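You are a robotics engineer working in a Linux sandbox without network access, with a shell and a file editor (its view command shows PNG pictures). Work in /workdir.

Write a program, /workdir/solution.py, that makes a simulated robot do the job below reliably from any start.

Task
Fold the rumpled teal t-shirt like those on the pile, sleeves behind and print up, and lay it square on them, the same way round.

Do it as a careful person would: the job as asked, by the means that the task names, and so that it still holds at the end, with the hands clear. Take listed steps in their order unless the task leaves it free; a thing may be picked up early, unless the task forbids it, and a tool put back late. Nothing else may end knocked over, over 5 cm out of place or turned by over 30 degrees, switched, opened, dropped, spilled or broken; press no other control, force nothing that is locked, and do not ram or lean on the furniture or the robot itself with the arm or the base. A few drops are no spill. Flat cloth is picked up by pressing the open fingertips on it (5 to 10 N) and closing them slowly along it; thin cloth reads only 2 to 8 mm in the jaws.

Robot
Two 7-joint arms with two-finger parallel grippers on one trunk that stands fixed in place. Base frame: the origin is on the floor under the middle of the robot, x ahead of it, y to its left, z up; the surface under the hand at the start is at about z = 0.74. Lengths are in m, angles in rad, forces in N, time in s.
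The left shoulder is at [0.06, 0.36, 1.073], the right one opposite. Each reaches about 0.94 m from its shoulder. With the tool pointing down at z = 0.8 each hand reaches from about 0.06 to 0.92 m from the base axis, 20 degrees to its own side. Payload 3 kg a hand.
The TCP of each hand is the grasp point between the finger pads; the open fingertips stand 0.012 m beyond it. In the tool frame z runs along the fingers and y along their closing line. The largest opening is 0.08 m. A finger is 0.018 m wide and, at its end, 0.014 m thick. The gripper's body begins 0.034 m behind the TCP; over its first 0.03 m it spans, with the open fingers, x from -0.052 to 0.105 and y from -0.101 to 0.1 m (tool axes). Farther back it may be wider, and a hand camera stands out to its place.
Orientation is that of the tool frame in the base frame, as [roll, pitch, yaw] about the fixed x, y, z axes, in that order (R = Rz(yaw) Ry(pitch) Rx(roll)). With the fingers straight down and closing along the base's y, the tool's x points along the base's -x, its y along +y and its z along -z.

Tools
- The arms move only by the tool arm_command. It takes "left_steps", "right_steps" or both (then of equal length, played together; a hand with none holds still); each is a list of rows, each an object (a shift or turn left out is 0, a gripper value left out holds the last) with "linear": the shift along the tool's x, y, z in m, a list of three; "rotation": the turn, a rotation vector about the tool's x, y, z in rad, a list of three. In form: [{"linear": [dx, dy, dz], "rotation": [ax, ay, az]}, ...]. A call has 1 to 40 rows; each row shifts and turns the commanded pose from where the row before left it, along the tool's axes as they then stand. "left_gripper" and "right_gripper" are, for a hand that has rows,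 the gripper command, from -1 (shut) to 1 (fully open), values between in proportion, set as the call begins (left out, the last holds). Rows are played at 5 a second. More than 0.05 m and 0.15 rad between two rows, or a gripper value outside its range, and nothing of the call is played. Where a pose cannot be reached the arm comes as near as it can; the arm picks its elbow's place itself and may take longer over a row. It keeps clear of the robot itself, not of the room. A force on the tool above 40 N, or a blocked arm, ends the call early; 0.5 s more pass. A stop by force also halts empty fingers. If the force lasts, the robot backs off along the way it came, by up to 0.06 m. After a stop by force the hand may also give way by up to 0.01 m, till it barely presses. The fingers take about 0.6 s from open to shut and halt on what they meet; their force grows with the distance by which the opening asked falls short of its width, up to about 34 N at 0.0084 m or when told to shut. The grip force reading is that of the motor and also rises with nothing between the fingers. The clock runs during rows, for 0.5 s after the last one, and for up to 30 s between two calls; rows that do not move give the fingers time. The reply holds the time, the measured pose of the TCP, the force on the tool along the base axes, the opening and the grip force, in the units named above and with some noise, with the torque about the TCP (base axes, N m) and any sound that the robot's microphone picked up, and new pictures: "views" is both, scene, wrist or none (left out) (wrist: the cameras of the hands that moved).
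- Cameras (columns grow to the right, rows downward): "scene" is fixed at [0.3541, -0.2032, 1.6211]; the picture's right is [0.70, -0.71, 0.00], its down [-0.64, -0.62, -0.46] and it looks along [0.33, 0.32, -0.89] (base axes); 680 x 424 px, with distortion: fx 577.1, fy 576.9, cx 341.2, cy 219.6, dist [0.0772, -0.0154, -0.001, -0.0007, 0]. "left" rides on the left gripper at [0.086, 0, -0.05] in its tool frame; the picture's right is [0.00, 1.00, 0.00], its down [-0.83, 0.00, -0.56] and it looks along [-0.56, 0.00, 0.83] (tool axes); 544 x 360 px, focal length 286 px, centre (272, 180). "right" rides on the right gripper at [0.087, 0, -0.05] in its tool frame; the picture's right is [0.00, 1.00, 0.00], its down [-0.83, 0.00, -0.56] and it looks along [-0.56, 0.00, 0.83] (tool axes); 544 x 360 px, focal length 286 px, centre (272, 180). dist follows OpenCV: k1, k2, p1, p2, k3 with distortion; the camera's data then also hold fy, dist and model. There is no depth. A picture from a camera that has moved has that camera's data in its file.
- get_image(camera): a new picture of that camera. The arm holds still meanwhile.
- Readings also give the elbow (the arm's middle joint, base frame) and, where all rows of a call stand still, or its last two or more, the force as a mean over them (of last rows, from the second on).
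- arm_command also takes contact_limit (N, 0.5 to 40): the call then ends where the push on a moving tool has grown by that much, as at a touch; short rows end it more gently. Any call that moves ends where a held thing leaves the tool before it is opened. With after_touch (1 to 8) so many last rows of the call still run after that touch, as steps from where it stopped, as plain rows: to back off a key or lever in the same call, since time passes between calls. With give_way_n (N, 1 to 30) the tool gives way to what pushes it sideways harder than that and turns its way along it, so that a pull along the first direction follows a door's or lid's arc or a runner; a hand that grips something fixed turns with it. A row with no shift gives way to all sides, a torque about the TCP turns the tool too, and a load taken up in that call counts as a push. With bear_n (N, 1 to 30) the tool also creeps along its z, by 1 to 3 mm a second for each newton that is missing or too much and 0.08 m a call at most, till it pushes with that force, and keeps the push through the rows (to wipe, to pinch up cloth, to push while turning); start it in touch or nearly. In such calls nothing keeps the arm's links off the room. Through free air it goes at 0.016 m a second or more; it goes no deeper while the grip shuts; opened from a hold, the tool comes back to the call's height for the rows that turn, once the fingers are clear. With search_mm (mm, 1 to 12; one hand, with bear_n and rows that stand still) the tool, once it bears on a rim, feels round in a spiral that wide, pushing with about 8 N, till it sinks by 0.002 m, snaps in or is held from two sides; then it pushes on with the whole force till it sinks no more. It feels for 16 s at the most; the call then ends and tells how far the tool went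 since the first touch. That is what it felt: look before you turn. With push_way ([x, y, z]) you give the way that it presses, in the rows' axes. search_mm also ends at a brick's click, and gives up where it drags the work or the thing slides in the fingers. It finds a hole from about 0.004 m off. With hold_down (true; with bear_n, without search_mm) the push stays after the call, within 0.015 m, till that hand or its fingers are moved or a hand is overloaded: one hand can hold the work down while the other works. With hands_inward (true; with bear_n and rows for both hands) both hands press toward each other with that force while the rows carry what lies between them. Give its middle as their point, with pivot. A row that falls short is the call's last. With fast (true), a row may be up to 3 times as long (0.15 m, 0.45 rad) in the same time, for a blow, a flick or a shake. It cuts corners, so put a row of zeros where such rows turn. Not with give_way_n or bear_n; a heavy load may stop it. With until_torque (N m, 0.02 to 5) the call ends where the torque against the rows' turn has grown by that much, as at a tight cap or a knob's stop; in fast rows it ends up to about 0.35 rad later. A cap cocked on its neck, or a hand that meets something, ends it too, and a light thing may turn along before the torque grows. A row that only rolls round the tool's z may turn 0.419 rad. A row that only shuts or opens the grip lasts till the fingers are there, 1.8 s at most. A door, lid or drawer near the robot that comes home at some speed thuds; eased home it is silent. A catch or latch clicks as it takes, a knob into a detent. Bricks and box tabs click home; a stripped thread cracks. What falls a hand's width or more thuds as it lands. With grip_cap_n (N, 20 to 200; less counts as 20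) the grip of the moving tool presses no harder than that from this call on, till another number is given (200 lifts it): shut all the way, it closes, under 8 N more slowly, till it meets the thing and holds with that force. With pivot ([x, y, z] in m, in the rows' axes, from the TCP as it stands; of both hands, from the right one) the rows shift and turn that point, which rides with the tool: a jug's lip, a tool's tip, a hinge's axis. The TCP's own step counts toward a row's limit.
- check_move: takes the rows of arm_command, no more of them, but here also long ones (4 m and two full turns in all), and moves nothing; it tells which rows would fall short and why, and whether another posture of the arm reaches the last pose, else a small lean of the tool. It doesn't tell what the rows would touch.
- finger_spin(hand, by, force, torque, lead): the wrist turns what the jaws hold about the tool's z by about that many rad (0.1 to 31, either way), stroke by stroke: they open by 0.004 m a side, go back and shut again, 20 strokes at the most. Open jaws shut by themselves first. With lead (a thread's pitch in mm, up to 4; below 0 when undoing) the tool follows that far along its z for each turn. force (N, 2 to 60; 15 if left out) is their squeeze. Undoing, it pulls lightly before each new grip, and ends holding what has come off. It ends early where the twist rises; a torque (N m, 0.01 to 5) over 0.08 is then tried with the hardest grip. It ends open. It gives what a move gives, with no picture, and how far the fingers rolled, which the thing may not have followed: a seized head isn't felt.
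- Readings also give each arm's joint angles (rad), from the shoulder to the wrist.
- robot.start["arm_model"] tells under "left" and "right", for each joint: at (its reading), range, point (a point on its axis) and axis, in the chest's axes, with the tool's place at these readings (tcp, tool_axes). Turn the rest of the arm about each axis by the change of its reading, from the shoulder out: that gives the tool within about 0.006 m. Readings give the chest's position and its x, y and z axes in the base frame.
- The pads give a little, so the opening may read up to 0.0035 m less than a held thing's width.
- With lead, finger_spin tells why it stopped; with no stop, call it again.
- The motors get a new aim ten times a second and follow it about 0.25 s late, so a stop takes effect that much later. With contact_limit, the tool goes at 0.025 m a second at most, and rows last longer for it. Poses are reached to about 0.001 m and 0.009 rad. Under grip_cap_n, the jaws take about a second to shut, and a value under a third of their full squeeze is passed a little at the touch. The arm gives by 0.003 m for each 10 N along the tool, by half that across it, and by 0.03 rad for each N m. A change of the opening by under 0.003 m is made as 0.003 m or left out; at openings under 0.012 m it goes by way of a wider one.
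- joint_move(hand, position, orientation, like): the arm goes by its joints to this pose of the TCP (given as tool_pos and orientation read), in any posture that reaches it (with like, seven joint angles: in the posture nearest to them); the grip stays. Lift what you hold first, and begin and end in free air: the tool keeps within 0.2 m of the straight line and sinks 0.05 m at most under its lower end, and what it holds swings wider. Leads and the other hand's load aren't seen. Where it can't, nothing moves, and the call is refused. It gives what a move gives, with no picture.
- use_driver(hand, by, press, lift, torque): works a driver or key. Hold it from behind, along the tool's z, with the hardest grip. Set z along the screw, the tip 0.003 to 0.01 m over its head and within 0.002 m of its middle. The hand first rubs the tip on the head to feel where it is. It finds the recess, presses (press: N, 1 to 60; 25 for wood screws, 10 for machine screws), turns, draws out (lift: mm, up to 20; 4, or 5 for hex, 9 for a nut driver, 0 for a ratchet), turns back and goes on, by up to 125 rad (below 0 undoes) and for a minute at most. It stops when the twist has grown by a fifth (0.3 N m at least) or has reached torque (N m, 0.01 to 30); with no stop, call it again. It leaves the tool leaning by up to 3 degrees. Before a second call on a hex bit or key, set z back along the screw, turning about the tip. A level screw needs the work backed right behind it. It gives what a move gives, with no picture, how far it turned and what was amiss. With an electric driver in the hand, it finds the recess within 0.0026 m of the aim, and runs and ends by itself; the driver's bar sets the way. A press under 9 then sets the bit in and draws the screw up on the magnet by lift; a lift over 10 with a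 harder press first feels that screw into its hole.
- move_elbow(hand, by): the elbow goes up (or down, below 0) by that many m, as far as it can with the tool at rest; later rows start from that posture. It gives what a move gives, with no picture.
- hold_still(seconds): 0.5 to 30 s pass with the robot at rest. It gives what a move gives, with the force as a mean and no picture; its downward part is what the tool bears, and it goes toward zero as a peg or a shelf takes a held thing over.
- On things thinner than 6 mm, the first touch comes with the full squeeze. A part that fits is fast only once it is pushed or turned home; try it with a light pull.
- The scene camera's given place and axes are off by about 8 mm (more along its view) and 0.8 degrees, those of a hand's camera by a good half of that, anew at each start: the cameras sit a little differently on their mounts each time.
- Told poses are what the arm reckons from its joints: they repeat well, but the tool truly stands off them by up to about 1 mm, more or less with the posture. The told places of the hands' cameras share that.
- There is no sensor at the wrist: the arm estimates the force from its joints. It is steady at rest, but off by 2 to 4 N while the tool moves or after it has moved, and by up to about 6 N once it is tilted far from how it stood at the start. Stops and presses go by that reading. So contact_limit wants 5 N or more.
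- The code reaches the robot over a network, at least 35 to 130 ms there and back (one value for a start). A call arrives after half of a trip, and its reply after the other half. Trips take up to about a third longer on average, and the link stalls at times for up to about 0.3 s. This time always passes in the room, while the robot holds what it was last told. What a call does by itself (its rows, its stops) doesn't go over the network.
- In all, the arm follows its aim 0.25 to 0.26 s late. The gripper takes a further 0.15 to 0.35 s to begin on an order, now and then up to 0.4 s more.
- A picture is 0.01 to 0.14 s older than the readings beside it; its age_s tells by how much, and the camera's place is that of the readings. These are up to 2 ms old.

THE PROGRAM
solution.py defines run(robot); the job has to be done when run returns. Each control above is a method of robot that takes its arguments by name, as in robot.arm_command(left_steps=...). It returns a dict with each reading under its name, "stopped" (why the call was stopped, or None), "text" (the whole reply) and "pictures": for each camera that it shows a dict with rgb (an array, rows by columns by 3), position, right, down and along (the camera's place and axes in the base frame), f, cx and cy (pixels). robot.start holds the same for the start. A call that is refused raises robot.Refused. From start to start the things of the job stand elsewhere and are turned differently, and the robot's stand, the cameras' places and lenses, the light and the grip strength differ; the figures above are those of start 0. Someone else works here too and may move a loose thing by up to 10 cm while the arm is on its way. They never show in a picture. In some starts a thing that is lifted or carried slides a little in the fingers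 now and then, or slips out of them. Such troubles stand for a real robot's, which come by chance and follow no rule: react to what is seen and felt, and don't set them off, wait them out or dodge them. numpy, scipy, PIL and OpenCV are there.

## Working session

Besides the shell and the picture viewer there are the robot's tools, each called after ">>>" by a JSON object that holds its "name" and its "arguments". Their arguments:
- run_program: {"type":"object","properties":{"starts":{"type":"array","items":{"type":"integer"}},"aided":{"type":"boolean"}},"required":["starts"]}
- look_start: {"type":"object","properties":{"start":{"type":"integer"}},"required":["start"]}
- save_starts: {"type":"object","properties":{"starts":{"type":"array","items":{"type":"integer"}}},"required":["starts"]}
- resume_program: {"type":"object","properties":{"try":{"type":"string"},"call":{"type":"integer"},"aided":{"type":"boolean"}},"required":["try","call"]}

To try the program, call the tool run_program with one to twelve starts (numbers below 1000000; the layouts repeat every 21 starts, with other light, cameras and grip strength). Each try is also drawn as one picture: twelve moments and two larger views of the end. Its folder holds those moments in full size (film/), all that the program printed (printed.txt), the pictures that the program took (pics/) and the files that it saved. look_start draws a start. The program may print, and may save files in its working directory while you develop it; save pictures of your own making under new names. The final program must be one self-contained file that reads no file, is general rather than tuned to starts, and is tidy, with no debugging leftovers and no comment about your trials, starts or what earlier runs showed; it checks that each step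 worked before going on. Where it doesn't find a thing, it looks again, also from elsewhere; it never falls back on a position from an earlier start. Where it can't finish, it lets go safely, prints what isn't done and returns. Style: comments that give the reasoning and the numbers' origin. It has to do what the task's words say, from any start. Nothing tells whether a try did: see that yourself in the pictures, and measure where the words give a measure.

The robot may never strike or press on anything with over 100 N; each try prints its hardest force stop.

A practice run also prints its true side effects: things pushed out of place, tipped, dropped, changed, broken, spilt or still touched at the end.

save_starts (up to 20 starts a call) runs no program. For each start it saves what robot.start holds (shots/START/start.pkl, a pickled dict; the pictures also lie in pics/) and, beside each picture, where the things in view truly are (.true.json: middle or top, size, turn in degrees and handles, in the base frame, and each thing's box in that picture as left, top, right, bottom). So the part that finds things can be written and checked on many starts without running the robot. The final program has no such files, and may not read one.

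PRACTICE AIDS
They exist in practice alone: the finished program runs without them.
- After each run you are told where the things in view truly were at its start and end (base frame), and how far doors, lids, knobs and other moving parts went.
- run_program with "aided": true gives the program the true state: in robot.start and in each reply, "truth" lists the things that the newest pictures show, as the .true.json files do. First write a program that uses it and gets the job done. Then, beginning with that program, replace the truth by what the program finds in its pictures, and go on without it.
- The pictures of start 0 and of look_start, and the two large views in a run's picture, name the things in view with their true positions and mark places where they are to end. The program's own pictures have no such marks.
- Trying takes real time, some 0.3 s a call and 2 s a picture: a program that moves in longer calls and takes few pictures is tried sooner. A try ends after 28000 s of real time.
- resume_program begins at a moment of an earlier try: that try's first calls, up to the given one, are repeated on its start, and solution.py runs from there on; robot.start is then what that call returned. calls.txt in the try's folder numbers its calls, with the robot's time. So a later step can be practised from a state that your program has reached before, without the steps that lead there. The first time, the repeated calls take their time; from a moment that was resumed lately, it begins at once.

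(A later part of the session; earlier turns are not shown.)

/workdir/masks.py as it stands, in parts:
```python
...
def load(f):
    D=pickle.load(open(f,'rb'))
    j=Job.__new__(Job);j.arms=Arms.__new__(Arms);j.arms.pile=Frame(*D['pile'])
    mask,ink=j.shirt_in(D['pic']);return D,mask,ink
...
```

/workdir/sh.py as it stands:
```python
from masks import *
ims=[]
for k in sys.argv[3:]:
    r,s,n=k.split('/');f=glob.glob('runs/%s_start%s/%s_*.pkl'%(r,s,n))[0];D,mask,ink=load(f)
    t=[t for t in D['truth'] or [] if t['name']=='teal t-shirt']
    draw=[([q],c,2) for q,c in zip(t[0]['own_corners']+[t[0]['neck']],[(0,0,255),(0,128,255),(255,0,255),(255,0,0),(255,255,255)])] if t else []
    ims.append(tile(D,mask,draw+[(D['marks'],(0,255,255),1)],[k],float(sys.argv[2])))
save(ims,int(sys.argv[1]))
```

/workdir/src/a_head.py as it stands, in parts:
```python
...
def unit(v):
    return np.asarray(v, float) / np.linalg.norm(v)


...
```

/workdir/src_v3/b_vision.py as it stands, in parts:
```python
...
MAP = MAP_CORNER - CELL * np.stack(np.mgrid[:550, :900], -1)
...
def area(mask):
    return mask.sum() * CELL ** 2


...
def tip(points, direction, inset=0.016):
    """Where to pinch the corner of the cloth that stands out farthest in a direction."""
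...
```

```bash
cd /workdir; cat > roll.py <<'EOF'
from masks import *
import re
np.set_printoptions(precision=3,suppress=True,linewidth=200)
for d in sorted(glob.glob('runs/%s_*'%sys.argv[1])):
    L=open(d+'/log.txt').read().split('\n');pics=sorted(glob.glob(d+'/*_l.pkl'))
    i=0
    for i,l in enumerate(L):
        if 'turn_over/pinch' not in l: continue
        n0=int(l.split()[0]);j=i
        while j<len(L) and not L[j].startswith('STAGE'): j+=1
        B=L[i:j+1]
        if any('SETBACK' in b for b in B): print(d[-2:],n0,'setback');continue
        t=[k for k,b in enumerate(B) if 'truth' in b][0];T=np.array(eval(B[t].split('truth')[1]))
        st=[b for b in B if 'lay/stretch' in b][-1];P=[np.array(x.split(),float) for x in re.findall(r'\[(.*?)\]',st)[:2]];w=re.findall(r' w([\d.]+)',st)
        sp=[b.split()[-2:] for b in B if b.startswith('span')]
        held=np.linalg.norm(T[:2]-P[1],axis=1).argmin()
        def roll(f):
            D,mask,ink=load(f);tr=np.array([t for t in D['truth'] if t['name']=='teal t-shirt'][0]['own_corners'])[:2]
            c=tip(MAP[mask],unit([1,-1.2]),0);k=tr[:,0].argmax();return (tr[k,:2]-c).round(3),tr[k,2],area(ink)>0.0002,c,D['marks']
        bef=[p for p in pics if int(os.path.basename(p)[:3])<n0][-1];aft=[p for p in pics if int(os.path.basename(p)[:3])>n0]
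        rb=roll(bef);ra=roll(aft[0]) if aft else [None]*3
        print(d[-2:],os.path.basename(bef)[:7],B[-1][6:],'w',w,'span',sp[-1],len(sp),'held',(T[held]-P[1]).round(2),'low',(T[1-held]-P[1]).round(2),'roll',rb[0],'->',ra[0],ra[1],ra[2])
EOF
python3 roll.py 021
```

```text
21 063_sha turned w ['3.4', '2.0'] span ['0.3631', '2.75'] 2 held [ 0.01 -0.01 -0.01] low [ 0.01 -0.03 -0.3 ] roll [0.019 0.006] -> [ 0.01  -0.007] 0.753 False
21 078_tur turned w ['2.4', '2.0'] span ['0.4042', '2.5'] 5 held [ 0.01 -0.01 -0.02] low [-0.01  0.05 -0.29] roll [ 0.01  -0.007] -> [-0.018 -0.008] 0.742 True
21 097_tur tucked w ['2.4', '3.1'] span ['0.3782', '5.6269'] 1 held [-0.01 -0.01 -0.03] low [-0.02 -0.   -0.26] roll [-0.018 -0.008] -> [-0.03  -0.001] 0.742 False
21 111_tuc turned w ['1.7', '1.7'] span ['0.3811', '3.0'] 1 held [ 0.03  0.   -0.07] low [-0.02  0.03 -0.26] roll [-0.03  -0.001] -> [-0.056 -0.017] 0.742 True
21 228_sha turned w ['3.1', '3.7'] span ['0.3634', '4.65'] 1 held [ 0.02  0.01 -0.02] low [-0.04  0.12 -0.21] roll [-0.048  0.1  ] -> [-0.019  0.059] 0.744 False
22 093_sha turned w ['2.5', '3.0'] span ['0.3625', '1.85'] 5 held [ 0.02  0.02 -0.05] low [ 0.02 -0.01 -0.24] roll [-0.008  0.013] -> [-0.018  0.006] 0.742 True
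22 111_tur tucked w ['2.5', '2.7'] span ['0.3755', '3.3491'] 1 held [-0.01 -0.01 -0.03] low [-0.04  0.01 -0.26] roll [-0.018  0.006] -> [-0.02   0.009] 0.745 False
23 142_sha turned w ['2.4', '4.6'] span ['0.3927', '3.95'] 1 held [-0. -0.  0.] low [-0.    0.01 -0.24] roll [-0.13   0.077] -> [-0.024 -0.004] 0.742 True
23 154_tur tucked w ['3.2', '2.8'] span ['0.3793', '3.539'] 1 held [-0.01 -0.01 -0.03] low [-0.02 -0.   -0.27] roll [-0.024 -0.004] -> [-0.024  0.001] 0.742 False
24 063_sha turned w ['1.9', '2.2'] span ['0.3723', '3.2'] 4 held [ 0.03 -0.01 -0.04] low [ 0.01  0.   -0.27] roll [-0.025 -0.006] -> [-0.044 -0.013] 0.742 False
24 79 setback
24 197_sha turned w ['2.9', '3.5'] span ['0.3918', '6.85'] 1 held [0.   0.01 0.  ] low [-0.04  0.02 -0.26] roll [-0.077  0.112] -> [-0.014  0.005] 0.742 True
24 211_tur tucked w ['3.2', '2.2'] span ['0.3889', '3.1808'] 2 held [ 0.02 -0.01 -0.03] low [ 0.02  0.03 -0.29] roll [-0.014  0.005] -> [-0.031 -0.004] 0.742 False
24 227_tuc turned w ['2.9', '2.2'] span ['0.3822', '3.75'] 2 held [-0.01 -0.02 -0.02] low [-0.02  0.02 -0.25] roll [-0.031 -0.004] -> [-0.036 -0.005] 0.742 True
24 242_tur tucked w ['2.6', '2.6'] span ['0.3831', '2.7038'] 1 held [ 0.02 -0.01 -0.05] low [-0.    0.   -0.26] roll [-0.036 -0.005] -> [-0.048 -0.006] 0.742 False
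24 277_sha turned w ['1.9', '2.2'] span ['0.3733', '3.3'] 4 held [ 0.03 -0.   -0.04] low [-0.02 -0.01 -0.27] roll [0.012 0.007] -> [-0.057 -0.011] 0.742 True
24 294_tur tucked w ['4.5', '2.2'] span ['0.3803', '3.3109'] 1 held [ 0.02 -0.   -0.09] low [ 0.    0.02 -0.22] roll [-0.057 -0.011] -> [-0.088 -0.034] 0.742 False
24 309_tuc turned w ['1.6', '2.2'] span ['0.3805', '2.55'] 1 held [ 0.02  0.01 -0.12] low [-0.    0.   -0.19] roll [-0.088 -0.034] -> None None None
25 230_sha turned w ['2.6', '3.2'] span ['0.3483', '2.5'] 2 held [0.02 0.   0.01] low [-0.01 -0.04 -0.3 ] roll [0.033 0.028] -> [ 0.004 -0.001] 0.742 True
25 244_tur tucked w ['3.2', '3.2'] span ['0.3778', '4.7469'] 1 held [ 0.02 -0.01 -0.03] low [ 0.    0.02 -0.29] roll [ 0.004 -0.001] -> [-0.018 -0.002] 0.742 False
25 260_tuc turned w ['2.4', '2.2'] span ['0.3958', '2.75'] 3 held [ 0.02 -0.   -0.03] low [-0.    0.03 -0.28] roll [-0.018 -0.002] -> [-0.035 -0.011] 0.742 True
25 275_tur tucked w ['2.4', '2.8'] span ['0.3829', '3.0405'] 1 held [ 0.   -0.01 -0.04] low [-0.02  0.01 -0.25] roll [-0.035 -0.011] -> [-0.043  0.003] 0.742 False
26 155_sha turned w ['2.8', '2.1'] span ['0.3694', '3.65'] 5 held [ 0.02 -0.01  0.  ] low [ 0.01 -0.01 -0.3 ] roll [0.097 0.082] -> [-0.012 -0.005] 0.742 True
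26 171_tur tucked w ['2.4', '3.2'] span ['0.4126', '-0.0944'] 5 held [ 0.01 -0.01 -0.03] low [-0.02  0.12 -0.24] roll [-0.012 -0.005] -> [-0.032 -0.003] 0.742 False
27 059_sha turned w ['2.7', '4.0'] span ['0.3959', '2.9'] 1 held [ 0.01 -0.01 -0.01] low [ 0.02  0.03 -0.27] roll [-0.131  0.086] -> [-0.002  0.   ] 0.742 True
27 073_tur tucked w ['2.9', '2.0'] span ['0.3787', '3.5339'] 1 held [ 0.01 -0.02 -0.03] low [ 0.01  0.01 -0.29] roll [-0.002  0.   ] -> [-0.017 -0.004] 0.742 False
28 066_sha turned w ['2.9', '2.1'] span ['0.3803', '2.95'] 4 held [ 0.02 -0.01 -0.02] low [ 0.01 -0.01 -0.3 ] roll [0.019 0.014] -> [-0.009 -0.01 ] 0.742 False
28 82 setback
28 094_tur turned w ['2.0', '1.8'] span ['0.3885', '2.9'] 2 held [ 0.02 -0.02 -0.02] low [ 0.01  0.02 -0.29] roll [-0.008 -0.009] -> [-0.026 -0.012] 0.742 True
28 111_tur tucked w ['2.3', '2.1'] span ['0.3856', '3.9536'] 2 held [ 0.01 -0.02 -0.05] low [ 0.01  0.01 -0.27] roll [-0.026 -0.012] -> [-0.059 -0.016] 0.742 False
28 128_tuc turned w ['2.9', '2.0'] span ['0.3857', '3.25'] 2 held [ 0.03  0.   -0.08] low [ 0.    0.02 -0.23] roll [-0.059 -0.016] -> [-0.083 -0.035] 0.742 True
28 227_sha tucked w ['3.2', '3.0'] span ['0.3922', '2.8952'] 1 held [-0.    0.   -0.01] low [-0.01  0.03 -0.27] roll [-0.094  0.08 ] -> [-0.002 -0.006] 0.746 False
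29 072_sha turned w ['2.6', '3.2'] span ['0.411', '2.5'] 3 held [-0.   -0.02 -0.01] low [-0.    0.04 -0.28] roll [-0.113  0.075] -> [-0.007 -0.003] 0.742 True
29 086_tur tucked w ['2.6', '3.2'] span ['0.4008', '3.1553'] 4 held [ 0.   -0.   -0.03] low [-0.01  0.01 -0.28] roll [-0.007 -0.003] -> [-0.009 -0.003] 0.742 False
29 266_sha tucked w ['2.6', '2.0'] span ['0.3929', '3.7116'] 1 held [ 0.01 -0.03 -0.05] low [ 0.02  0.04 -0.29] roll [0.    0.044] -> [-0.005 -0.006] 0.742 False
29 282_tuc turned w ['2.0', '2.9'] span ['0.4035', '3.0'] 4 held [ 0.02 -0.01 -0.03] low [ 0.    0.03 -0.25] roll [-0.005 -0.006] -> [-0.038 -0.012] 0.742 True
29 300_tur tucked w ['2.3', '2.3'] span ['0.3941', '3.0672'] 3 held [ 0.02 -0.02 -0.05] low [ 0.    0.02 -0.26] roll [-0.038 -0.012] -> [-0.059 -0.009] 0.742 False
29 316_tuc turned w ['2.0', '2.3'] span ['0.3822', '3.65'] 1 held [-0.01 -0.02 -0.05] low [-0.02  0.01 -0.24] roll [-0.059 -0.009] -> None None None
30 085_sha turned w ['3.1', '2.5'] span ['0.345', '2.65'] 1 held [-0.04 -0.01 -0.32] low [-0.    0.24 -0.41] roll [0.008 0.013] -> [0.091 0.234] 0.742 True
30 182_sha turned w ['3.1', '3.1'] span ['0.3929', '3.05'] 1 held [ 0.01 -0.   -0.02] low [-0.05  0.03 -0.26] roll [-0.069  0.107] -> [-0.015  0.005] 0.742 False
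30 196_tur turned w ['2.5', '2.8'] span ['0.381', '3.1'] 1 held [-0.   -0.01 -0.03] low [-0.02  0.04 -0.28] roll [-0.015  0.005] -> [-0.036 -0.002] 0.742 True
30 210_tur tucked w ['4.0', '4.3'] span ['0.3597', '5.6537'] 1 held [ 0.01 -0.01 -0.04] low [-0.05  0.01 -0.24] roll [-0.036 -0.002] -> [-0.05   0.024] 0.742 False
30 226_tuc turned w ['1.5', '2.5'] span ['0.3751', '3.8'] 1 held [ 0.01 -0.01 -0.07] low [-0.03  0.   -0.24] roll [-0.05   0.024] -> [-0.078 -0.025] 0.743 True
34 061_sha turned w ['1.7', '2.3'] span ['0.3743', '1.4'] 5 held [ 0.03 -0.   -0.02] low [ 0.02 -0.02 -0.3 ] roll [ 0.004 -0.004] -> [-0.001 -0.003] 0.742 False
34 077_tur turned w ['2.5', '1.7'] span ['0.4068', '2.05'] 5 held [ 0.02  0.   -0.06] low [ 0.02  0.05 -0.26] roll [-0.001 -0.003] -> [-0.053 -0.028] 0.742 True
34 096_tur tucked w ['2.3', '2.7'] span ['0.3846', '2.5418'] 2 held [ 0.   -0.02 -0.05] low [ 0.    0.01 -0.23] roll [-0.053 -0.028] -> [-0.058 -0.01 ] 0.742 False
34 112_tuc turned w ['2.7', '2.3'] span ['0.3894', '3.3'] 2 held [-0.01 -0.02 -0.05] low [-0.01  0.02 -0.22] roll [-0.058 -0.01 ] -> [-0.057 -0.014] 0.742 True
37 108 setback
37 121 setback
37 229_sha turned w ['2.0', '2.7'] span ['0.394', '2.65'] 1 held [ 0.02  0.01 -0.01] low [-0.01  0.01 -0.26] roll [-0.073  0.122] -> [ 0.006 -0.005] 0.746 True
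37 242_tur tucked w ['2.7', '3.1'] span ['0.3898', '2.6732'] 2 held [ 0.01 -0.01 -0.02] low [-0.04  0.02 -0.3 ] roll [ 0.006 -0.005] -> [-0.015  0.   ] 0.742 False
```

```bash
cd /workdir; cat low2.py; python3 low2.py '021_*/*pinch_lowest*'; ls runs/021_*/*pinch_lowest* | wc -l
```

```text
from masks import *
import re
N='h0 h1 s0 s1 nk'.split()
for f in files(sys.argv[1]):
    D=pickle.load(open(f,'rb'))
    if not D['marks']: continue
    n=int(os.path.basename(f)[:3]);holder='L' if f.endswith('_r.pkl') else 'R'
    pos=None
    for l in open(os.path.dirname(f)+'/log.txt'):
        m=re.match(r'(\d+) t=',l)
        if m and int(m.group(1))<n:
            k=re.search(holder+r' \[(.*?)\] w([\d.]+)',l)
            if k: pos=np.array(k.group(1).split(),float);w=k.group(2)
    t=[t for t in D['truth'] if t['name']=='teal t-shirt']
    if not t: continue
    P=np.array(t[0]['own_corners']+[t[0]['neck']]);d=np.linalg.norm(P-pos,axis=1);m=at(D['marks'][0],0.742);e=np.linalg.norm(P-m,axis=1)
    print(f.split('start')[1].split('_')[0],holder,'w'+w,'hold %s%d'%(N[d.argmin()],1000*d.min()),'len %d'%(1000*np.linalg.norm(m-pos)),'pick %s%d'%(N[e.argmin()],1000*e.min()),(1000*d).astype(int),sep=' ',end=' ;; ' if 0 else '\n')
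21/038 L w4.1 hold nk58 len 251 pick h029 [271 228 152 167  58]
21/048 R w3.1 hold h033 len 402 pick nk70 [ 33 199 383 325 352]
21/130 L w3.4 hold nk116 len 390 pick h035 [379 286 127 233 116]
21/151 R w2.7 hold h151 len 360 pick nk32 [205  51 264 253 381]
21/171 R w2.0 hold h0117 len 336 pick s141 [117 179 324 348 332]
21/194 R w3.1 hold s034 len 380 pick s123 [312 225  34 399 209]
21/216 R w1.7 hold h133 len 424 pick s122 [245  33 269 442 242]
21/249 L w3.1 hold s136 len 394 pick h117 [286 402 285  36 182]
22/038 L w3.0 hold s158 len 261 pick s020 [191 246 278  58 201]
22/048 R w3.5 hold s024 len 435 pick h019 [452 252  24 385 199]
22/069 L w3.0 hold nk110 len 307 pick h121 [265 315 299 140 110]
22/078 L w3.0 hold nk111 len 299 pick h127 [263 313 302 140 111]
22/195 L w3.7 hold h0119 len 302 pick s020 [119 262 310 184 222]
22/203 R w2.0 hold s044 len 389 pick h027 [389 230  44 368 190]
22/225 R w2.2 hold h120 len 258 pick h031 [275  20 239 192  80]
22/248 L w3.2 hold nk105 len 289 pick h147 [253 312 132 254 105]
23/038 L w3.2 hold nk33 len 242 pick h124 [257 227 146 179  33]
23/048 R w2.8 hold h031 len 403 pick s076 [ 31 190 354 332 334]
23/068 R w1.8 hold h152 len 434 pick nk82 [234  52 323 360 404]
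23/075 R w1.8 hold h152 len 423 pick nk77 [233  52 323 358 406]
23/098 L w2.4 hold h017 len 289 pick s068 [ 17  38 231 264 239]
23/106 R w3.8 hold nk111 len 372 pick h114 [260 366 246 111 111]
23/130 R w2.1 hold h019 len 394 pick s031 [ 19 239 412 251 315]
24/038 L w3.8 hold nk38 len 279 pick h016 [292 269 146 162  38]
24/048 R w3.8 hold h024 len 386 pick nk30 [ 24 202 383 239 390]
24/122 L w3.8 hold s023 len 392 pick h038 [373 310  23 339 192]
24/132 R w3.2 hold h0116 len 405 pick s023 [116 137 426 186 292]
24/154 R w2.9 hold nk42 len 315 pick h12 [256 317 239 162  42]
24/163 R w2.9 hold nk42 len 306 pick h110 [255 316 241 161  42]
24/185 R w1.9 hold h020 len 408 pick s030 [ 20 280 424 272 307]
24/265 L w2.6 hold nk96 len 421 pick h124 [291 427 274 149  96]
25/053 L w4.8 hold nk10 len 292 pick h020 [283 280 157 188  10]
25/061 R w4.2 hold h038 len 394 pick nk54 [ 38 208 362 221 383]
25/083 R w1.8 hold h127 len 363 pick nk48 [292  27 290 253 372]
25/105 R w2.2 hold h055 len 340 pick s134 [ 55 216 292 314 289]
25/128 R w1.8 hold h1112 len 367 pick nk26 [186 112 276 242 389]
25/150 R w2.4 hold h0129 len 339 pick nk59 [129 141 263 347 300]
25/173 R w2.8 hold h181 len 384 pick s146 [130  81 289 378 306]
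25/193 R w3.0 hold s023 len 373 pick h029 [396 257  23 374 206]
25/216 L w3.2 hold nk109 len 313 pick h119 [284 304 306 143 109]
26/039 L w2.8 hold s163 len 347 pick h146 [192 357 305  63 224]
26/046 L w2.8 hold s163 len 336 pick s038 [190 356 303  63 224]
26/081 L w2.4 hold nk49 len 350 pick h123 [237 370 220 123  49]
26/088 L w2.4 hold nk50 len 342 pick h130 [235 368 220 125  50]
26/098 R w2.4 hold h180 len 375 pick s155 [164  80 271 345 309]
26/122 R w2.8 hold s028 len 360 pick h030 [372 287  28 328 196]
26/143 L w2.1 hold nk108 len 312 pick h115 [282 326 315 139 108]
26/198 R w2.1 hold h073 len 376 pick nk43 [ 73 211 281 321 344]
26/229 R w1.8 hold h1110 len 356 pick nk15 [194 110 288 245 358]
26/238 R w1.8 hold h1111 len 349 pick nk16 [193 111 288 245 360]
26/260 R w2.1 hold h0102 len 361 pick nk38 [102 136 297 281 331]
26/280 R w2.4 hold s120 len 380 pick s059 [262 302 382  20 224]
27/036 L w4.7 hold nk17 len 252 pick h020 [263 246 142 172  17]
27/046 R w3.1 hold h022 len 374 pick s018 [ 22 220 389 222 356]
28/041 L w5.5 hold nk17 len 237 pick h126 [255 228 147 174  17]
28/051 R w3.8 hold h031 len 403 pick nk32 [ 31 229 364 278 373]
28/151 R w1.8 hold h1110 len 364 pick nk35 [167 110 323 268 384]
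28/170 R w2.2 hold h1146 len 346 pick s126 [150 146 315 364 264]
28/192 R w2.7 hold s030 len 387 pick s122 [352 242  30 400 196]
28/212 R w1.7 hold h125 len 459 pick s122 [239  25 315 476 250]
29/050 L w4.1 hold nk17 len 268 pick h020 [284 241 137 175  17]
29/058 R w2.3 hold h027 len 431 pick s027 [ 27 181 451 256 361]
29/175 L w2.9 hold h0101 len 354 pick nk57 [101 242 273 232 297]
29/185 R w4.1 hold nk88 len 394 pick h023 [412 303 110 293  88]
29/209 R w3.2 hold s025 len 423 pick h027 [441 304  25 338 166]
29/231 L w2.6 hold nk109 len 306 pick h120 [282 318 308 140 109]
29/252 R w1.7 hold h1135 len 371 pick s051 [172 135 362 283 322]
30/041 L w2.5 hold s184 len 229 pick s039 [185 220 232  84 198]
30/049 R w4.0 hold h143 len 307 pick s113 [206  43  60 318 172]
30/071 R w2.2 hold h018 len 380 pick s025 [ 18 251 401 292 354]
30/125 L w3.4 hold s122 len 378 pick s016 [283 379 393  22 222]
30/133 R w4.3 hold s024 len 386 pick s124 [398 241  24 400 193]
30/166 R w2.2 hold h148 len 420 pick s122 [244  48 258 438 250]
30/248 R w2.5 hold h1111 len 381 pick nk24 [138 111 302 367 400]
30/271 L w2.5 hold h127 len 304 pick nk37 [ 33  27 248 290 293]
34/036 L w5.1 hold nk17 len 229 pick h114 [242 219 145 164  17]
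34/046 R w3.0 hold h039 len 376 pick nk28 [ 39 196 333 328 350]
34/135 L w2.3 hold nk119 len 393 pick h031 [413 324 146 258 119]
34/154 R w2.3 hold h127 len 354 pick nk13 [181  27 274 249 361]
34/163 R w2.3 hold h127 len 343 pick nk20 [181  27 277 250 360]
34/184 R w2.3 hold h090 len 351 pick nk32 [ 90 197 282 344 330]
34/206 R w1.5 hold h1118 len 367 pick nk24 [151 118 303 270 388]
34/229 R w3.0 hold s129 len 317 pick s051 [232 270 284  29 210]
34/251 R w3.0 hold h0117 len 335 pick s018 [117 124 346 246 291]
37/039 L w3.1 hold s161 len 236 pick s024 [202 231 253  61 194]
37/043 L w3.1 hold s162 len 228 pick s032 [202 231 253  62 194]
37/065 L w2.1 hold h1135 len 251 pick s120 [186 135 166 267 203]
37/073 R w4.1 hold s125 len 362 pick h131 [256 357 311  25 181]
37/095 L w2.7 hold nk62 len 340 pick h026 [361 241 156 275  62]
37/162 L w5.5 hold nk23 len 296 pick h138 [302 297 106  39  23]
37/170 R w3.4 hold h128 len 358 pick nk18 [104  28 308 253 371]
37/192 R w2.7 hold s125 len 406 pick s021 [243 327 421  25 217]
37/215 R w2.5 hold h024 len 429 pick s023 [ 24 246 450 188 272]
93
```

View /workdir/m.png

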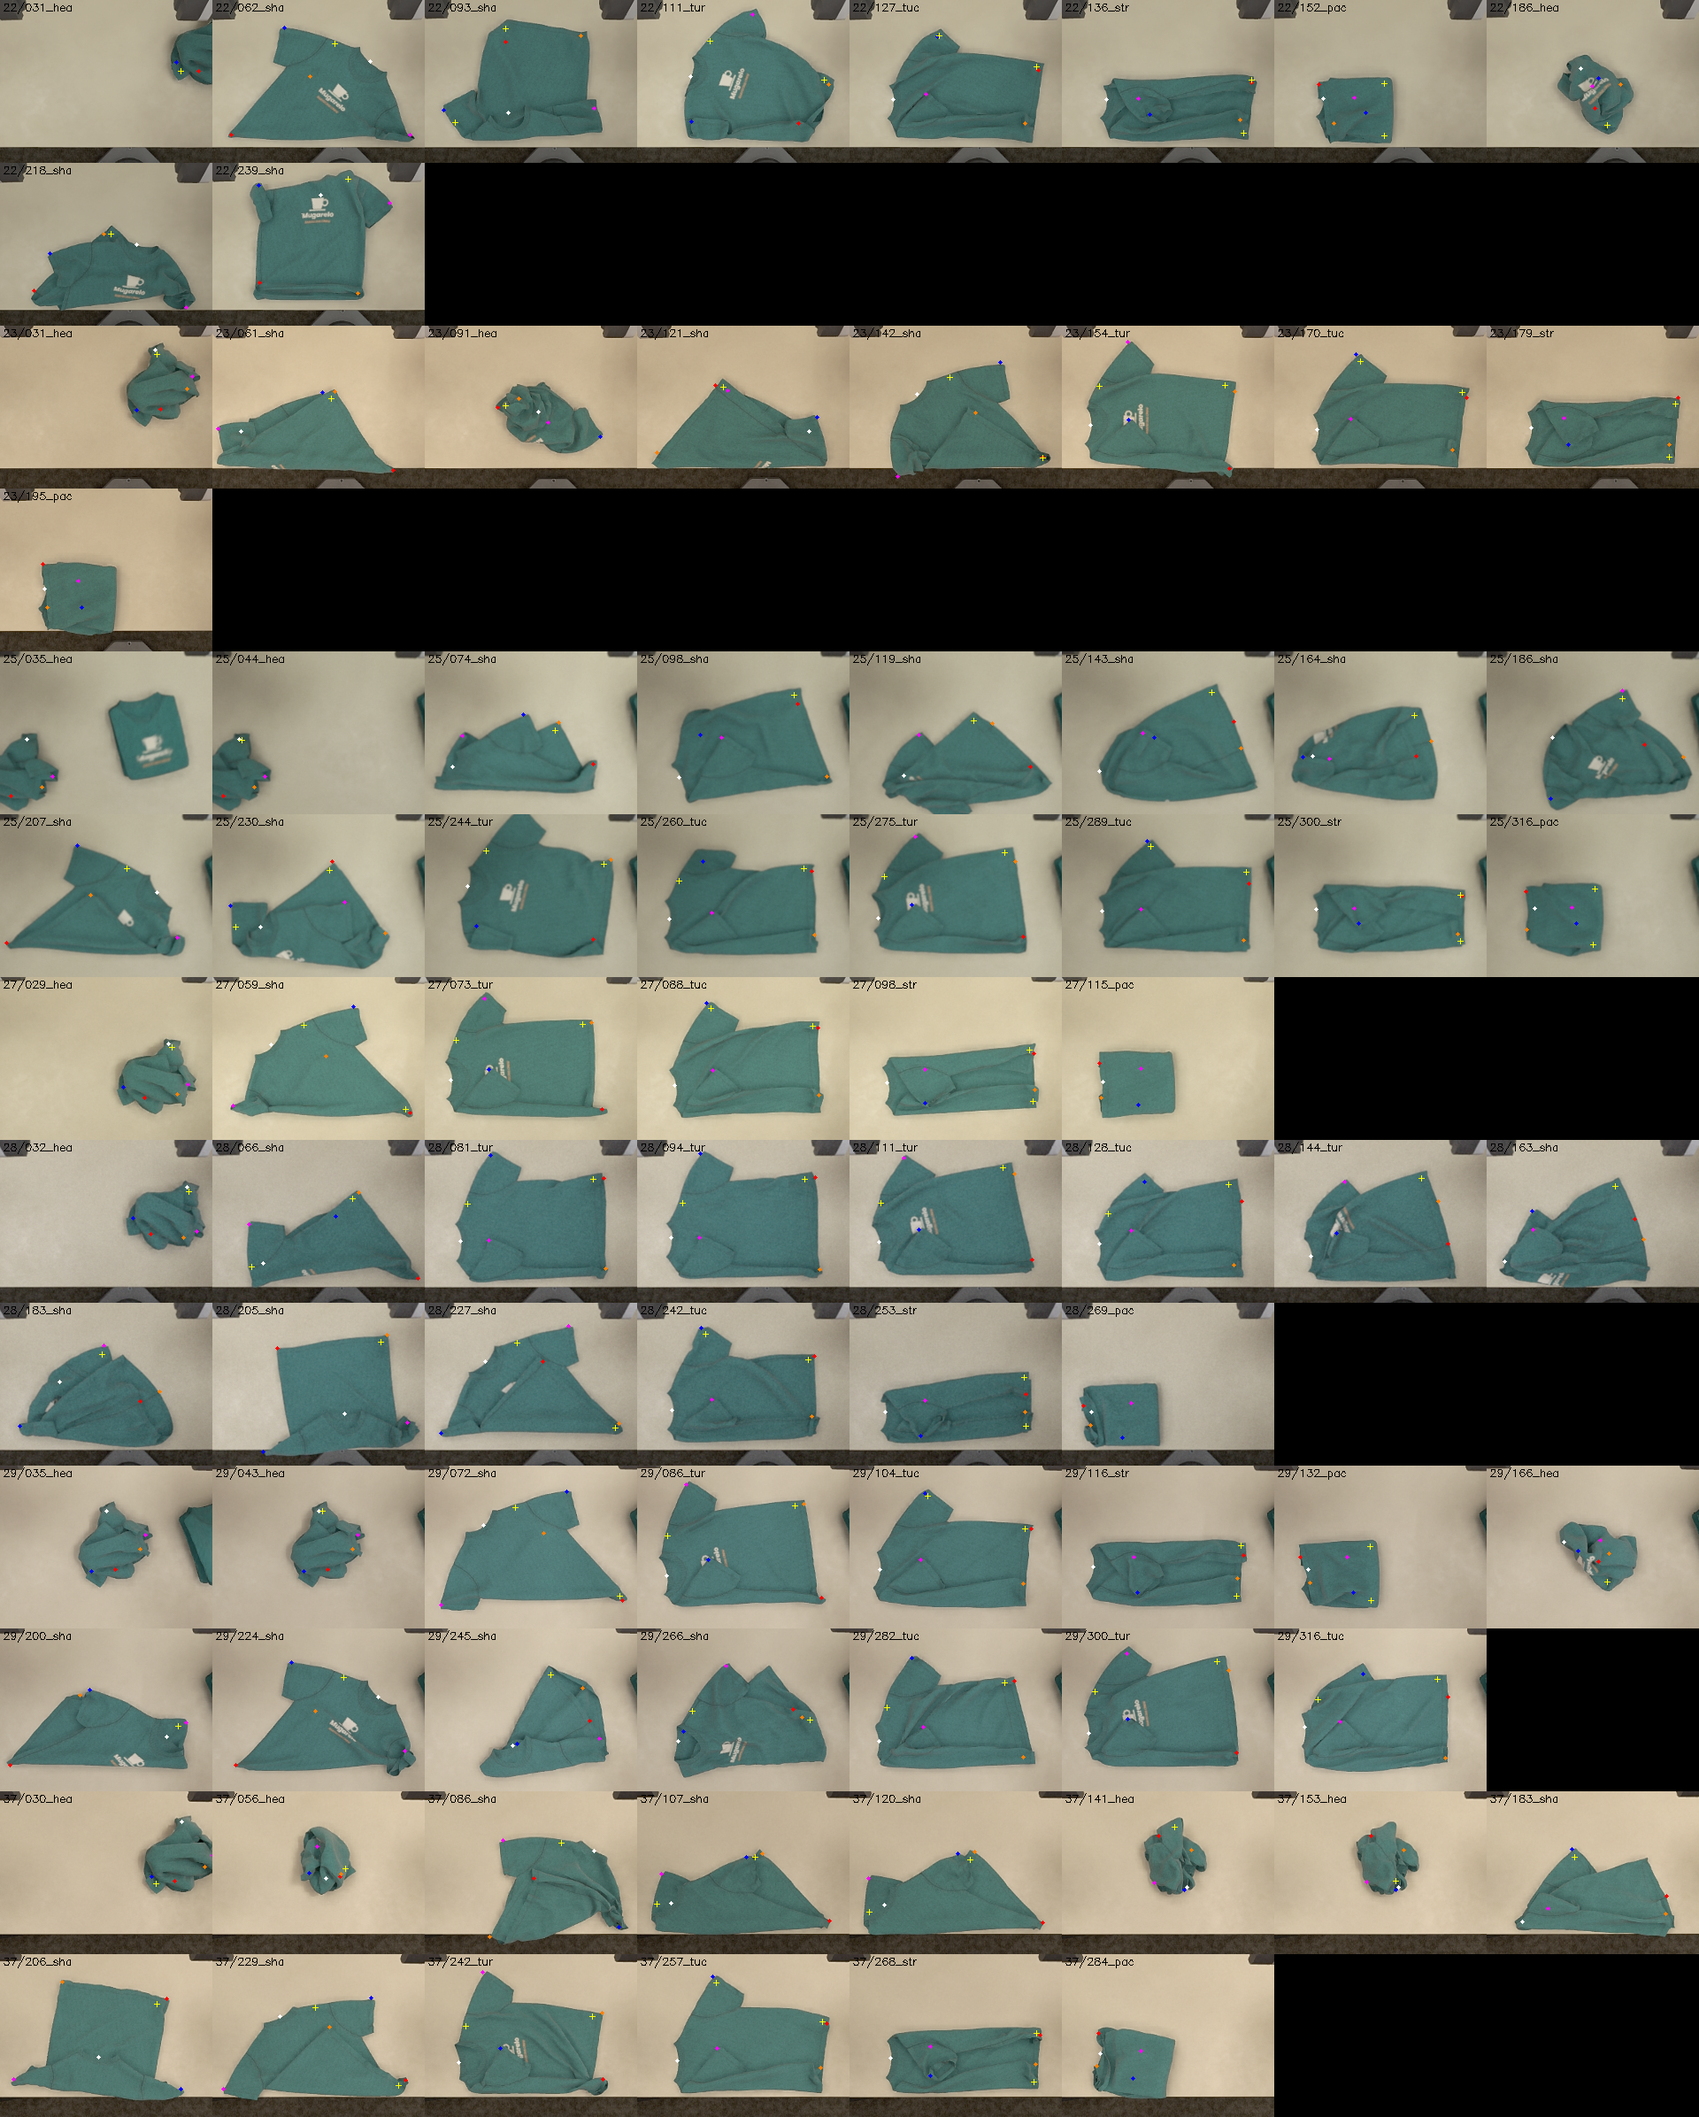

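```bash
cd /workdir; python3 sh.py 8 0.8 021/21/048 021/23/048 021/24/048 021/25/061 021/28/051 021/34/046 021/27/046 021/29/058 021/21/216 021/23/130 021/24/185 021/28/212 021/30/071 021/30/166 021/37/215 021/25/083 021/21/194 021/28/192 021/37/192 021/25/193 021/26/122 021/29/209 021/22/048 021/24/122
```

```text
(no output)
```

View /workdir/m.png

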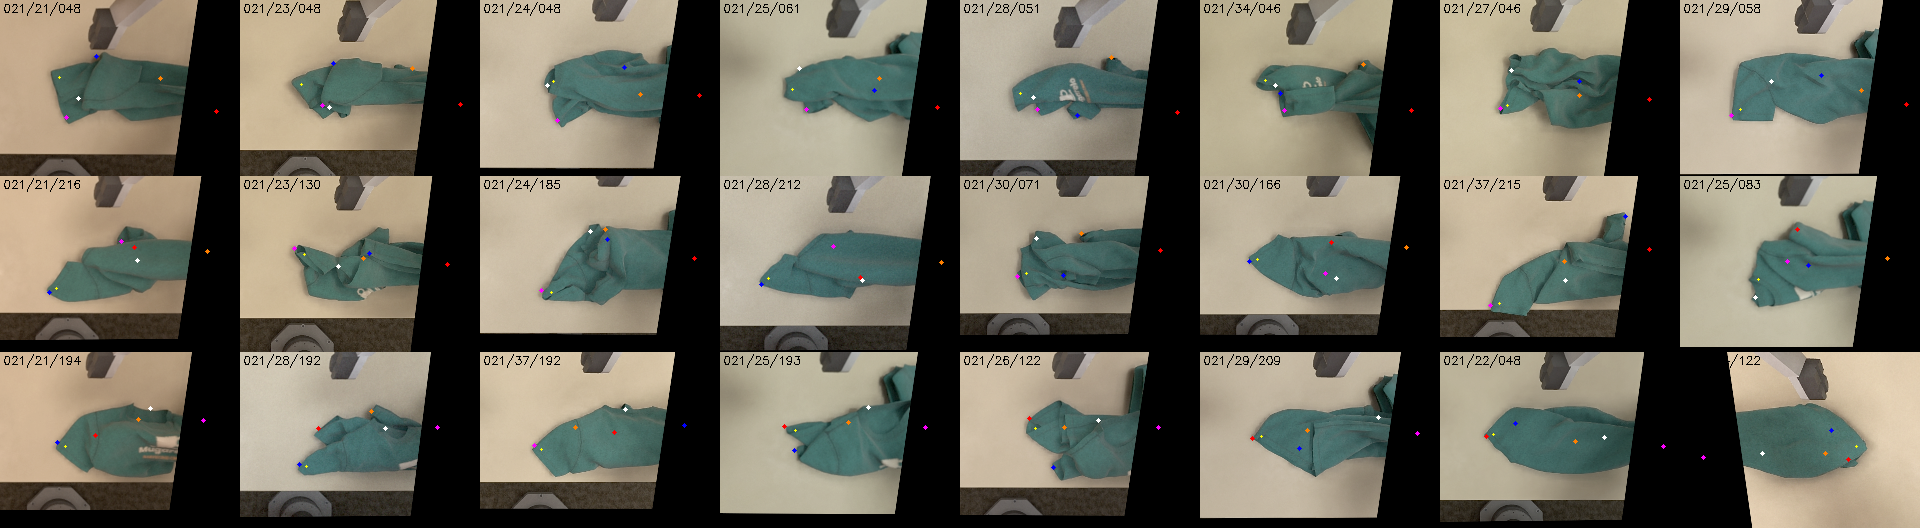

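```bash
cd /workdir; cat > miss.py <<'EOF'
import glob,re,sys,os,collections
cnt=collections.Counter();bad=collections.Counter();out=[]
for d in sorted(glob.glob('runs/%s_*'%sys.argv[1])):
    L=open(d+'/log.txt').read().split('\n');pics=sorted(glob.glob(d+'/*_[lr].pkl'))
    for i,l in enumerate(L):
        m=re.match(r'(\d+) t=\S+ (\w+)/pinch ',l)
        if not m: continue
        j=i+1
        while 'pinch/set_jaws' in L[j]: j+=1
        for h in 'LR':
            S=[re.search(h+r' \[(.*?)\] w([\d.]+) g(\d+) fz(\S+)',x) for x in L[i:j]];S=[s for s in S if s]
            if not S: continue
            cnt[m.group(2)+h]+=1
            if float(S[-1].group(2))<=1.0:
                bad[m.group(2)+h]+=1
                p=[p for p in pics if int(os.path.basename(p)[:3])<int(m.group(1))][-1]
                out.append('%s/%s/%s'%(sys.argv[1],d.split('start')[1],os.path.basename(p)[:3]))
                print(out[-1],m.group(2),h,S[0].group(1),[(s.group(2),s.group(3),s.group(4)) for s in S],L[j].strip())
print({k:(bad[k],cnt[k]) for k in cnt});print(*out)
EOF
python3 miss.py 021; grep -B3 "slipped" runs/021_*/log.txt | cut -c1-200
```

```text
021/22/069 pinch_lowest R 0.501 0.172 0.757 [('30.0', '0', '6'), ('11.2', '0', '5'), ('1.8', '5', '4'), ('4.7', '0', '5'), ('0.0', '26', '5')] pose [1.253 0.006 0.006]
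021/23/068 pinch_lowest L 0.542 0.147 0.756 [('30.4', '1', '10'), ('11.2', '1', '10'), ('0.0', '31', '11')] pose [-1.264  0.003 -0.011]
021/23/075 pinch_lowest L 0.544 0.136 0.757 [('29.7', '1', '12'), ('12.9', '0', '11'), ('0.0', '32', '11')] pose [-1.262  0.    -0.002]
021/24/101 pinch_alone L 0.695 0.236 0.755 [('30.4', '0', '4'), ('11.2', '2', '4'), ('0.3', '1', '5'), ('2.2', '0', '5'), ('0.0', '26', '5')] pose [-1.568 -0.002 -0.004]
021/24/154 pinch_lowest L 0.527 0.016 0.756 [('30.1', '0', '7'), ('12.5', '1', '8'), ('2.6', '7', '7'), ('4.8', '0', '7'), ('0.0', '26', '7')] pose [-1.257 -0.002 -0.01 ]
021/26/039 pinch_lowest R 0.611 0.1   0.757 [('29.7', '0', '7'), ('10.9', '2', '8'), ('0.0', '35', '7')] pose [ 1.264 -0.002  0.011]
021/26/046 pinch_lowest R 0.618 0.113 0.758 [('30.4', '0', '8'), ('11.2', '1', '9'), ('1.0', '44', '7')] pose [1.261 0.001 0.007]
021/26/062 pinch_alone L 0.758 0.112 0.754 [('29.7', '0', '3'), ('12.6', '0', '3'), ('0.0', '34', '3')] pose [ 0.524  0.003 -0.003]
021/26/081 pinch_lowest R 0.614 0.097 0.757 [('30.1', '0', '7'), ('13.3', '0', '6'), ('0.0', '34', '7')] pose [ 1.26  -0.003  0.012]
021/26/212 pinch_alone R 0.735 0.015 0.755 [('29.7', '0', '3'), ('12.9', '0', '2'), ('0.0', '34', '1')] pose [-0.4    0.002  0.005]
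021/26/229 pinch_lowest L 0.612 0.033 0.757 [('29.7', '1', '9'), ('13.3', '0', '8'), ('2.4', '5', '8'), ('4.6', '0', '9'), ('1.0', '44', '9')] pose [-1.253  0.003 -0.008]
021/28/081 turn_over L 0.619 0.319 0.755 [('29.5', '0', '4'), ('12.5', '0', '6'), ('0.0', '28', '4')] pose [-1.901 -0.001 -0.005] [ 0.184  0.007 -0.   ]
021/30/147 pinch_alone R 0.682 0.023 0.755 [('29.5', '0', '10'), ('11.5', '1', '8'), ('0.0', '16', '9')] pose [-0.402  0.002 -0.003]
021/34/154 pinch_lowest L 0.493 0.059 0.756 [('30.2', '0', '9'), ('11.4', '1', '10'), ('1.3', '3', '9'), ('3.4', '0', '8'), ('0.0', '34', '8')] pose [-1.254 -0.001 -0.008]
021/37/107 turn_over R 0.704 0.075 0.757 [('30.0', '0', '8'), ('13.3', '0', '5'), ('0.0', '2', '7'), ('8.0', '0', '6'), ('0.0', '5', '6')] pose [-1.678 -0.002  0.   ] [0.424 0.009 0.002]
021/37/141 pinch_alone L 0.786 0.091 0.753 [('30.4', '0', '0'), ('11.8', '0', '1'), ('1.4', '0', '1'), ('4.8', '0', '1'), ('0.0', '23', '1')] pose [ 0.262 -0.003  0.003]
{'pinch_aloneL': (3, 34), 'pinch_lowestR': (4, 33), 'pinch_lowestL': (5, 58), 'turn_overL': (1, 51), 'turn_overR': (1, 51), 'pinch_aloneR': (2, 41), 'fold_far_sideL': (0, 7), 'fold_far_sideR': (0, 7), 'pinch_endL': (0, 14), 'pinch_endR': (0, 14)}
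021/22/069 021/23/068 021/23/075 021/24/101 021/24/154 021/26/039 021/26/046 021/26/062 021/26/081 021/26/212 021/26/229 021/28/081 021/30/147 021/34/154 021/37/107 021/37/141
runs/021_start24/log.txt-span+ 0.4102 0.85
runs/021_start24/log.txt-   truth [[0.82, -0.06, 1.03], [0.81, -0.02, 0.88], [0.78, 0.31, 0.87], [0.87, 0.22, 0.92], [0.83, 0.36, 1.12]]
runs/021_start24/log.txt-91 t=190.1 lay/carry L [0.835 0.345 1.086] w2.2 g33 fz-0 R [ 0.834 -0.065  1.086] w0.0 g25 fz0 stopped in row 3 (right hand): the held thing left the tool; the commanded pose 
runs/021_start24/log.txt:SETBACK turned the cloth slipped from the right hand
--
runs/021_start37/log.txt-span+ 0.3666 4.15
runs/021_start37/log.txt-   truth [[0.89, -0.05, 0.89], [0.93, -0.08, 1.11], [0.95, 0.27, 1.11], [0.91, 0.26, 0.86], [0.89, 0.28, 1.13]]
runs/021_start37/log.txt-131 t=298.8 lay/carry L [0.9   0.292 1.175] w2.2 g30 fz-1 R [ 0.904 -0.076  1.175] w0.0 g23 fz-2 stopped in row 1 (right hand): the held thing left the tool; the commanded pos
runs/021_start37/log.txt:SETBACK shaken the cloth slipped from the right hand
```

```bash
cd /workdir; python3 sh.py 6 1.05 021/22/069 021/23/068 021/23/075 021/24/101 021/24/154 021/26/039 021/26/046 021/26/062 021/26/081 021/26/212 021/26/229 021/28/081 021/30/147 021/34/154 021/37/107 021/37/141; grep -h "span\|turn_over/pinch\|set_jaws" runs/021_start24/log.txt | sed -n '/^79 /,/0.4102/p' | cut -c1-150
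```

```text
79 t=169.8 turn_over/pinch L [0.585 0.335 0.754] w30.1 g0 fz3 R [ 0.695 -0.019  0.755] w29.8 g0 fz5  r13
80 t=171.7 pinch/set_jaws L [0.585 0.335 0.754] w13.1 g0 fz5 R [ 0.695 -0.019  0.755] w11.2 g2 fz6  r25
81 t=177.5 pinch/set_jaws L [0.585 0.335 0.754] w2.6 g11 fz4 R [ 0.695 -0.019  0.755] w2.6 g7 fz6  r68
82 t=179.4 pinch/set_jaws L [0.585 0.335 0.754] w5.1 g0 fz4 R [ 0.695 -0.019  0.755] w5.1 g1 fz3  r22
83 t=180.8 pinch/set_jaws L [0.585 0.335 0.754] w2.2 g33 fz4 R [ 0.695 -0.019  0.755] w1.6 g33 fz5  r24
span 0.3619 0.3818 0.9
span+ 0.3878 1.05
span+ 0.3958 1.5
span+ 0.4031 1.05
span+ 0.4102 0.85
```

View /workdir/m.png

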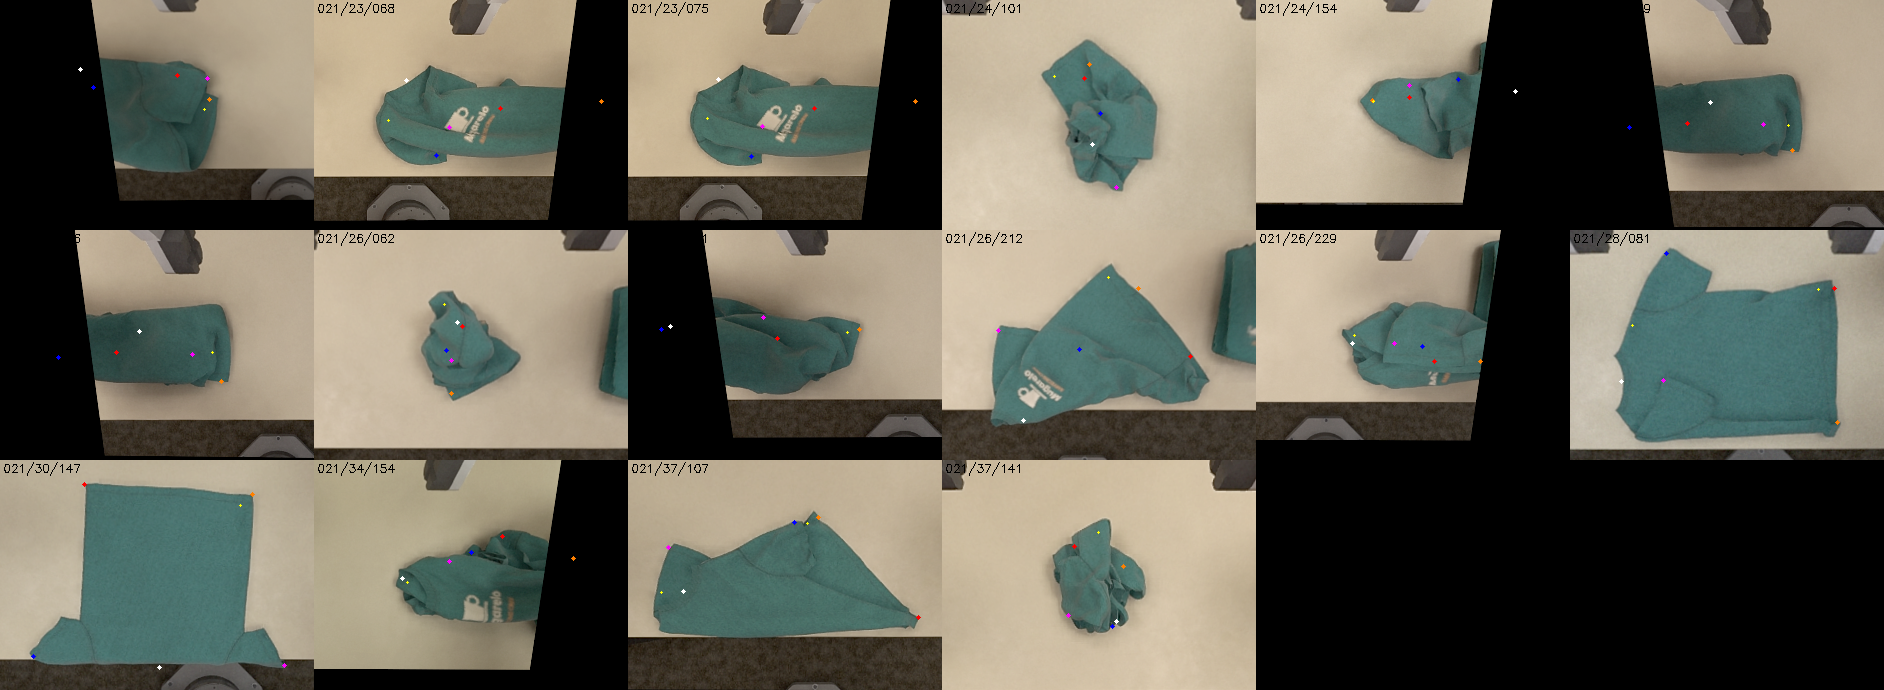

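```bash
cd /workdir; for d in $(ls runs | sed 's/_.*//' | uniq); do n=$(ls -d runs/${d}_* | wc -l); f=$(ls -d runs/${d}_* | head -1); python3 - "$f" $n <<'EOF'
import sys,re,os
f=sys.argv[1]+'/log.txt'
if os.path.exists(f):
    T=[(float(m.group(1)),float(m.group(2))) for m in re.finditer(r't=([\d.]+).* r(\d+)$',open(f).read(),re.M)]
    if T: print(sys.argv[1:],'sim %.0f..%.0f real %.0f'%(T[0][0],T[-1][0],sum(t[1] for t in T)))
EOF
done; cat src/x4.py src/x5.py | head -60; grep "^cal\|^edge" runs/021_start28/log.txt; sed -n 78,84p runs/021_start28/calls.txt | cut -c1-150
```

```text
['runs/011_start0', '12'] sim 2..318 real 2308
['runs/012_start0', '12'] sim 2..266 real 2146
['runs/013_start0', '1'] sim 184..244 real 258
['runs/014_start0', '1'] sim 245..253 real 13
['runs/015_start0', '6'] sim 2..136 real 219
['runs/016_start0', '1'] sim 245..315 real 332
['runs/017_start0', '12'] sim 2..655 real 6106
['runs/018_start0', '12'] sim 6..57 real 452
['runs/019_start0', '12'] sim 6..599 real 972
['runs/020_start0', '7'] sim 7..322 real 518
['runs/021_start21', '12'] sim 2..631 real 5331
def snap(job): job.arms.robot.get_image(camera='scene')
Job.peek=snap
def truth(job,tag):
    for t in job.arms.robot.truth or []:
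        note('truth',tag,t['name'],t.get('centre'),t.get('turn_deg',t.get('turn')),t.get('top_z'),t.get('corners'),t.get('neck'))
def restore(job,st):
    o,h,job.arms.mount_error,job.edge,job.bench=pickle.load(open('/workdir/runs/012_start%d/state.pkl'%st,'rb'));job.arms.pile=Frame(o,h)
def far(job):
    mask,ink=job.look();neck=find_neck(mask,0.008);shirt=flat_side(mask,neck)
    job.fold_far_side(mask,neck,shirt,job.near_fold(mask,shirt))
def halve(job,end):
    mask,ink=job.look();truth(job,'strip');strip,size,fill=rectangle(mask,(0,-1));note('strip',size,fill,area(ink))
    job.fold_in_half(mask,strip,size,end)
def carry(job,end,by_collar,**k):
    arms=job.arms
    mask,ink=job.look(z=TABLE+0.010);truth(job,'packet');P,size,fill=rectangle(mask,(0,-1));note('packet',size,fill,area(ink))
    home=arms.pile;goal=job.station(by_collar);note('station',home.origin,goal.origin)
    job.slide_pile(goal);truth(job,'station')
    job.stack(mask,P,size,end,by_collar,**k)
    pile=arms.pile;note('top',job.find_pile(PILE_TOP+0.02),pile.local(arms.pile.origin),arms.pile.heading-pile.heading);truth(job,'top');snap(job)
    arms.pile=pile
    job.slide_pile(home,True);truth(job,'end')
def finish(job,v):
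    fold_end,end,by_collar={1:(-1,1,True),2:(1,-1,True),3:(1,1,False),4:(-1,-1,False)}[v]
    halve(job,fold_end);carry(job,end,by_collar)
def run(robot):
    job=begin(robot);st=int(os.getcwd().split('start')[1].split('_')[0]);job.arms.robot.cap=9999
    try:
        restore(job,st)
        carry(job,1,False)
    except Exception:
        note(traceback.format_exc())
def truth(job,tag):
    note('truth',tag,*[(t.get('centre') or t.get('middle'),{k:v for k,v in t.items() if 'turn' in k or 'yaw' in k}) for t in job.arms.robot.truth or [] if 'folded' in t['name']])
def run(robot):
    job=begin(robot);st=int(os.getcwd().split('start')[1].split('_')[0]);job.arms.robot.cap=9999;arms=job.arms
    try:
        job.survey();job.find_pile();home=arms.pile.origin;truth(job,'home');note('pile',home,arms.pile.heading)
        for k in (dict(),dict(leans=(0.3,0.6),height=0.019,climb=0.005),dict(leans=(0.3,0.6),height=0.019,climb=0.005,step=0.008),dict(leans=(0,0.5),height=0.019,climb=0.005)):
            note('==',k)
            for dy in (-0.1,0.05):
                try: job.push_pile(home+[0,dy],**k)
                except Setback as e:
                    note('SETBACK',e,arms.reading['right_wrist_force']);arms.move([{h:arms.shifted(h,[0,0,0.08]) for h in HANDS}]);arms.pile=Frame(home+[0,dy/2],arms.pile.heading)
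                note('pile',job.find_pile(),arms.pile.origin-home,arms.pile.heading);truth(job,dy)
    except Exception:
        note(traceback.format_exc())
cal left 4 [-0.2 -0.2 -0.2  0.   0.7 -0.3 -0.2  0.3 -0.5 -0.5 -2.1  0.4  0.3 -0.3  0.3 -0.1 -0.1] [ 0.603 -0.32   0.771]
cal right 6 [ 0.   0.1  0.4 -0.9 -0.   0.2 -0.2  0.4 -0.5 -0.7  0.5  0.7  0.1  0.5  1.  -0.4  0.1  1.   0.3 -0.1  0. ] [ 0.601 -0.319  0.777]
edge 0.382 [0.43 0.14] [ 0.632 -0.339] -0.5337
78 159.1 s arm_command
79 163.2 s arm_command
80 163.3 s get_image
81 163.5 s get_image
82 168.9 s arm_command
83 171.2 s arm_command
84 177.0 s arm_command
```

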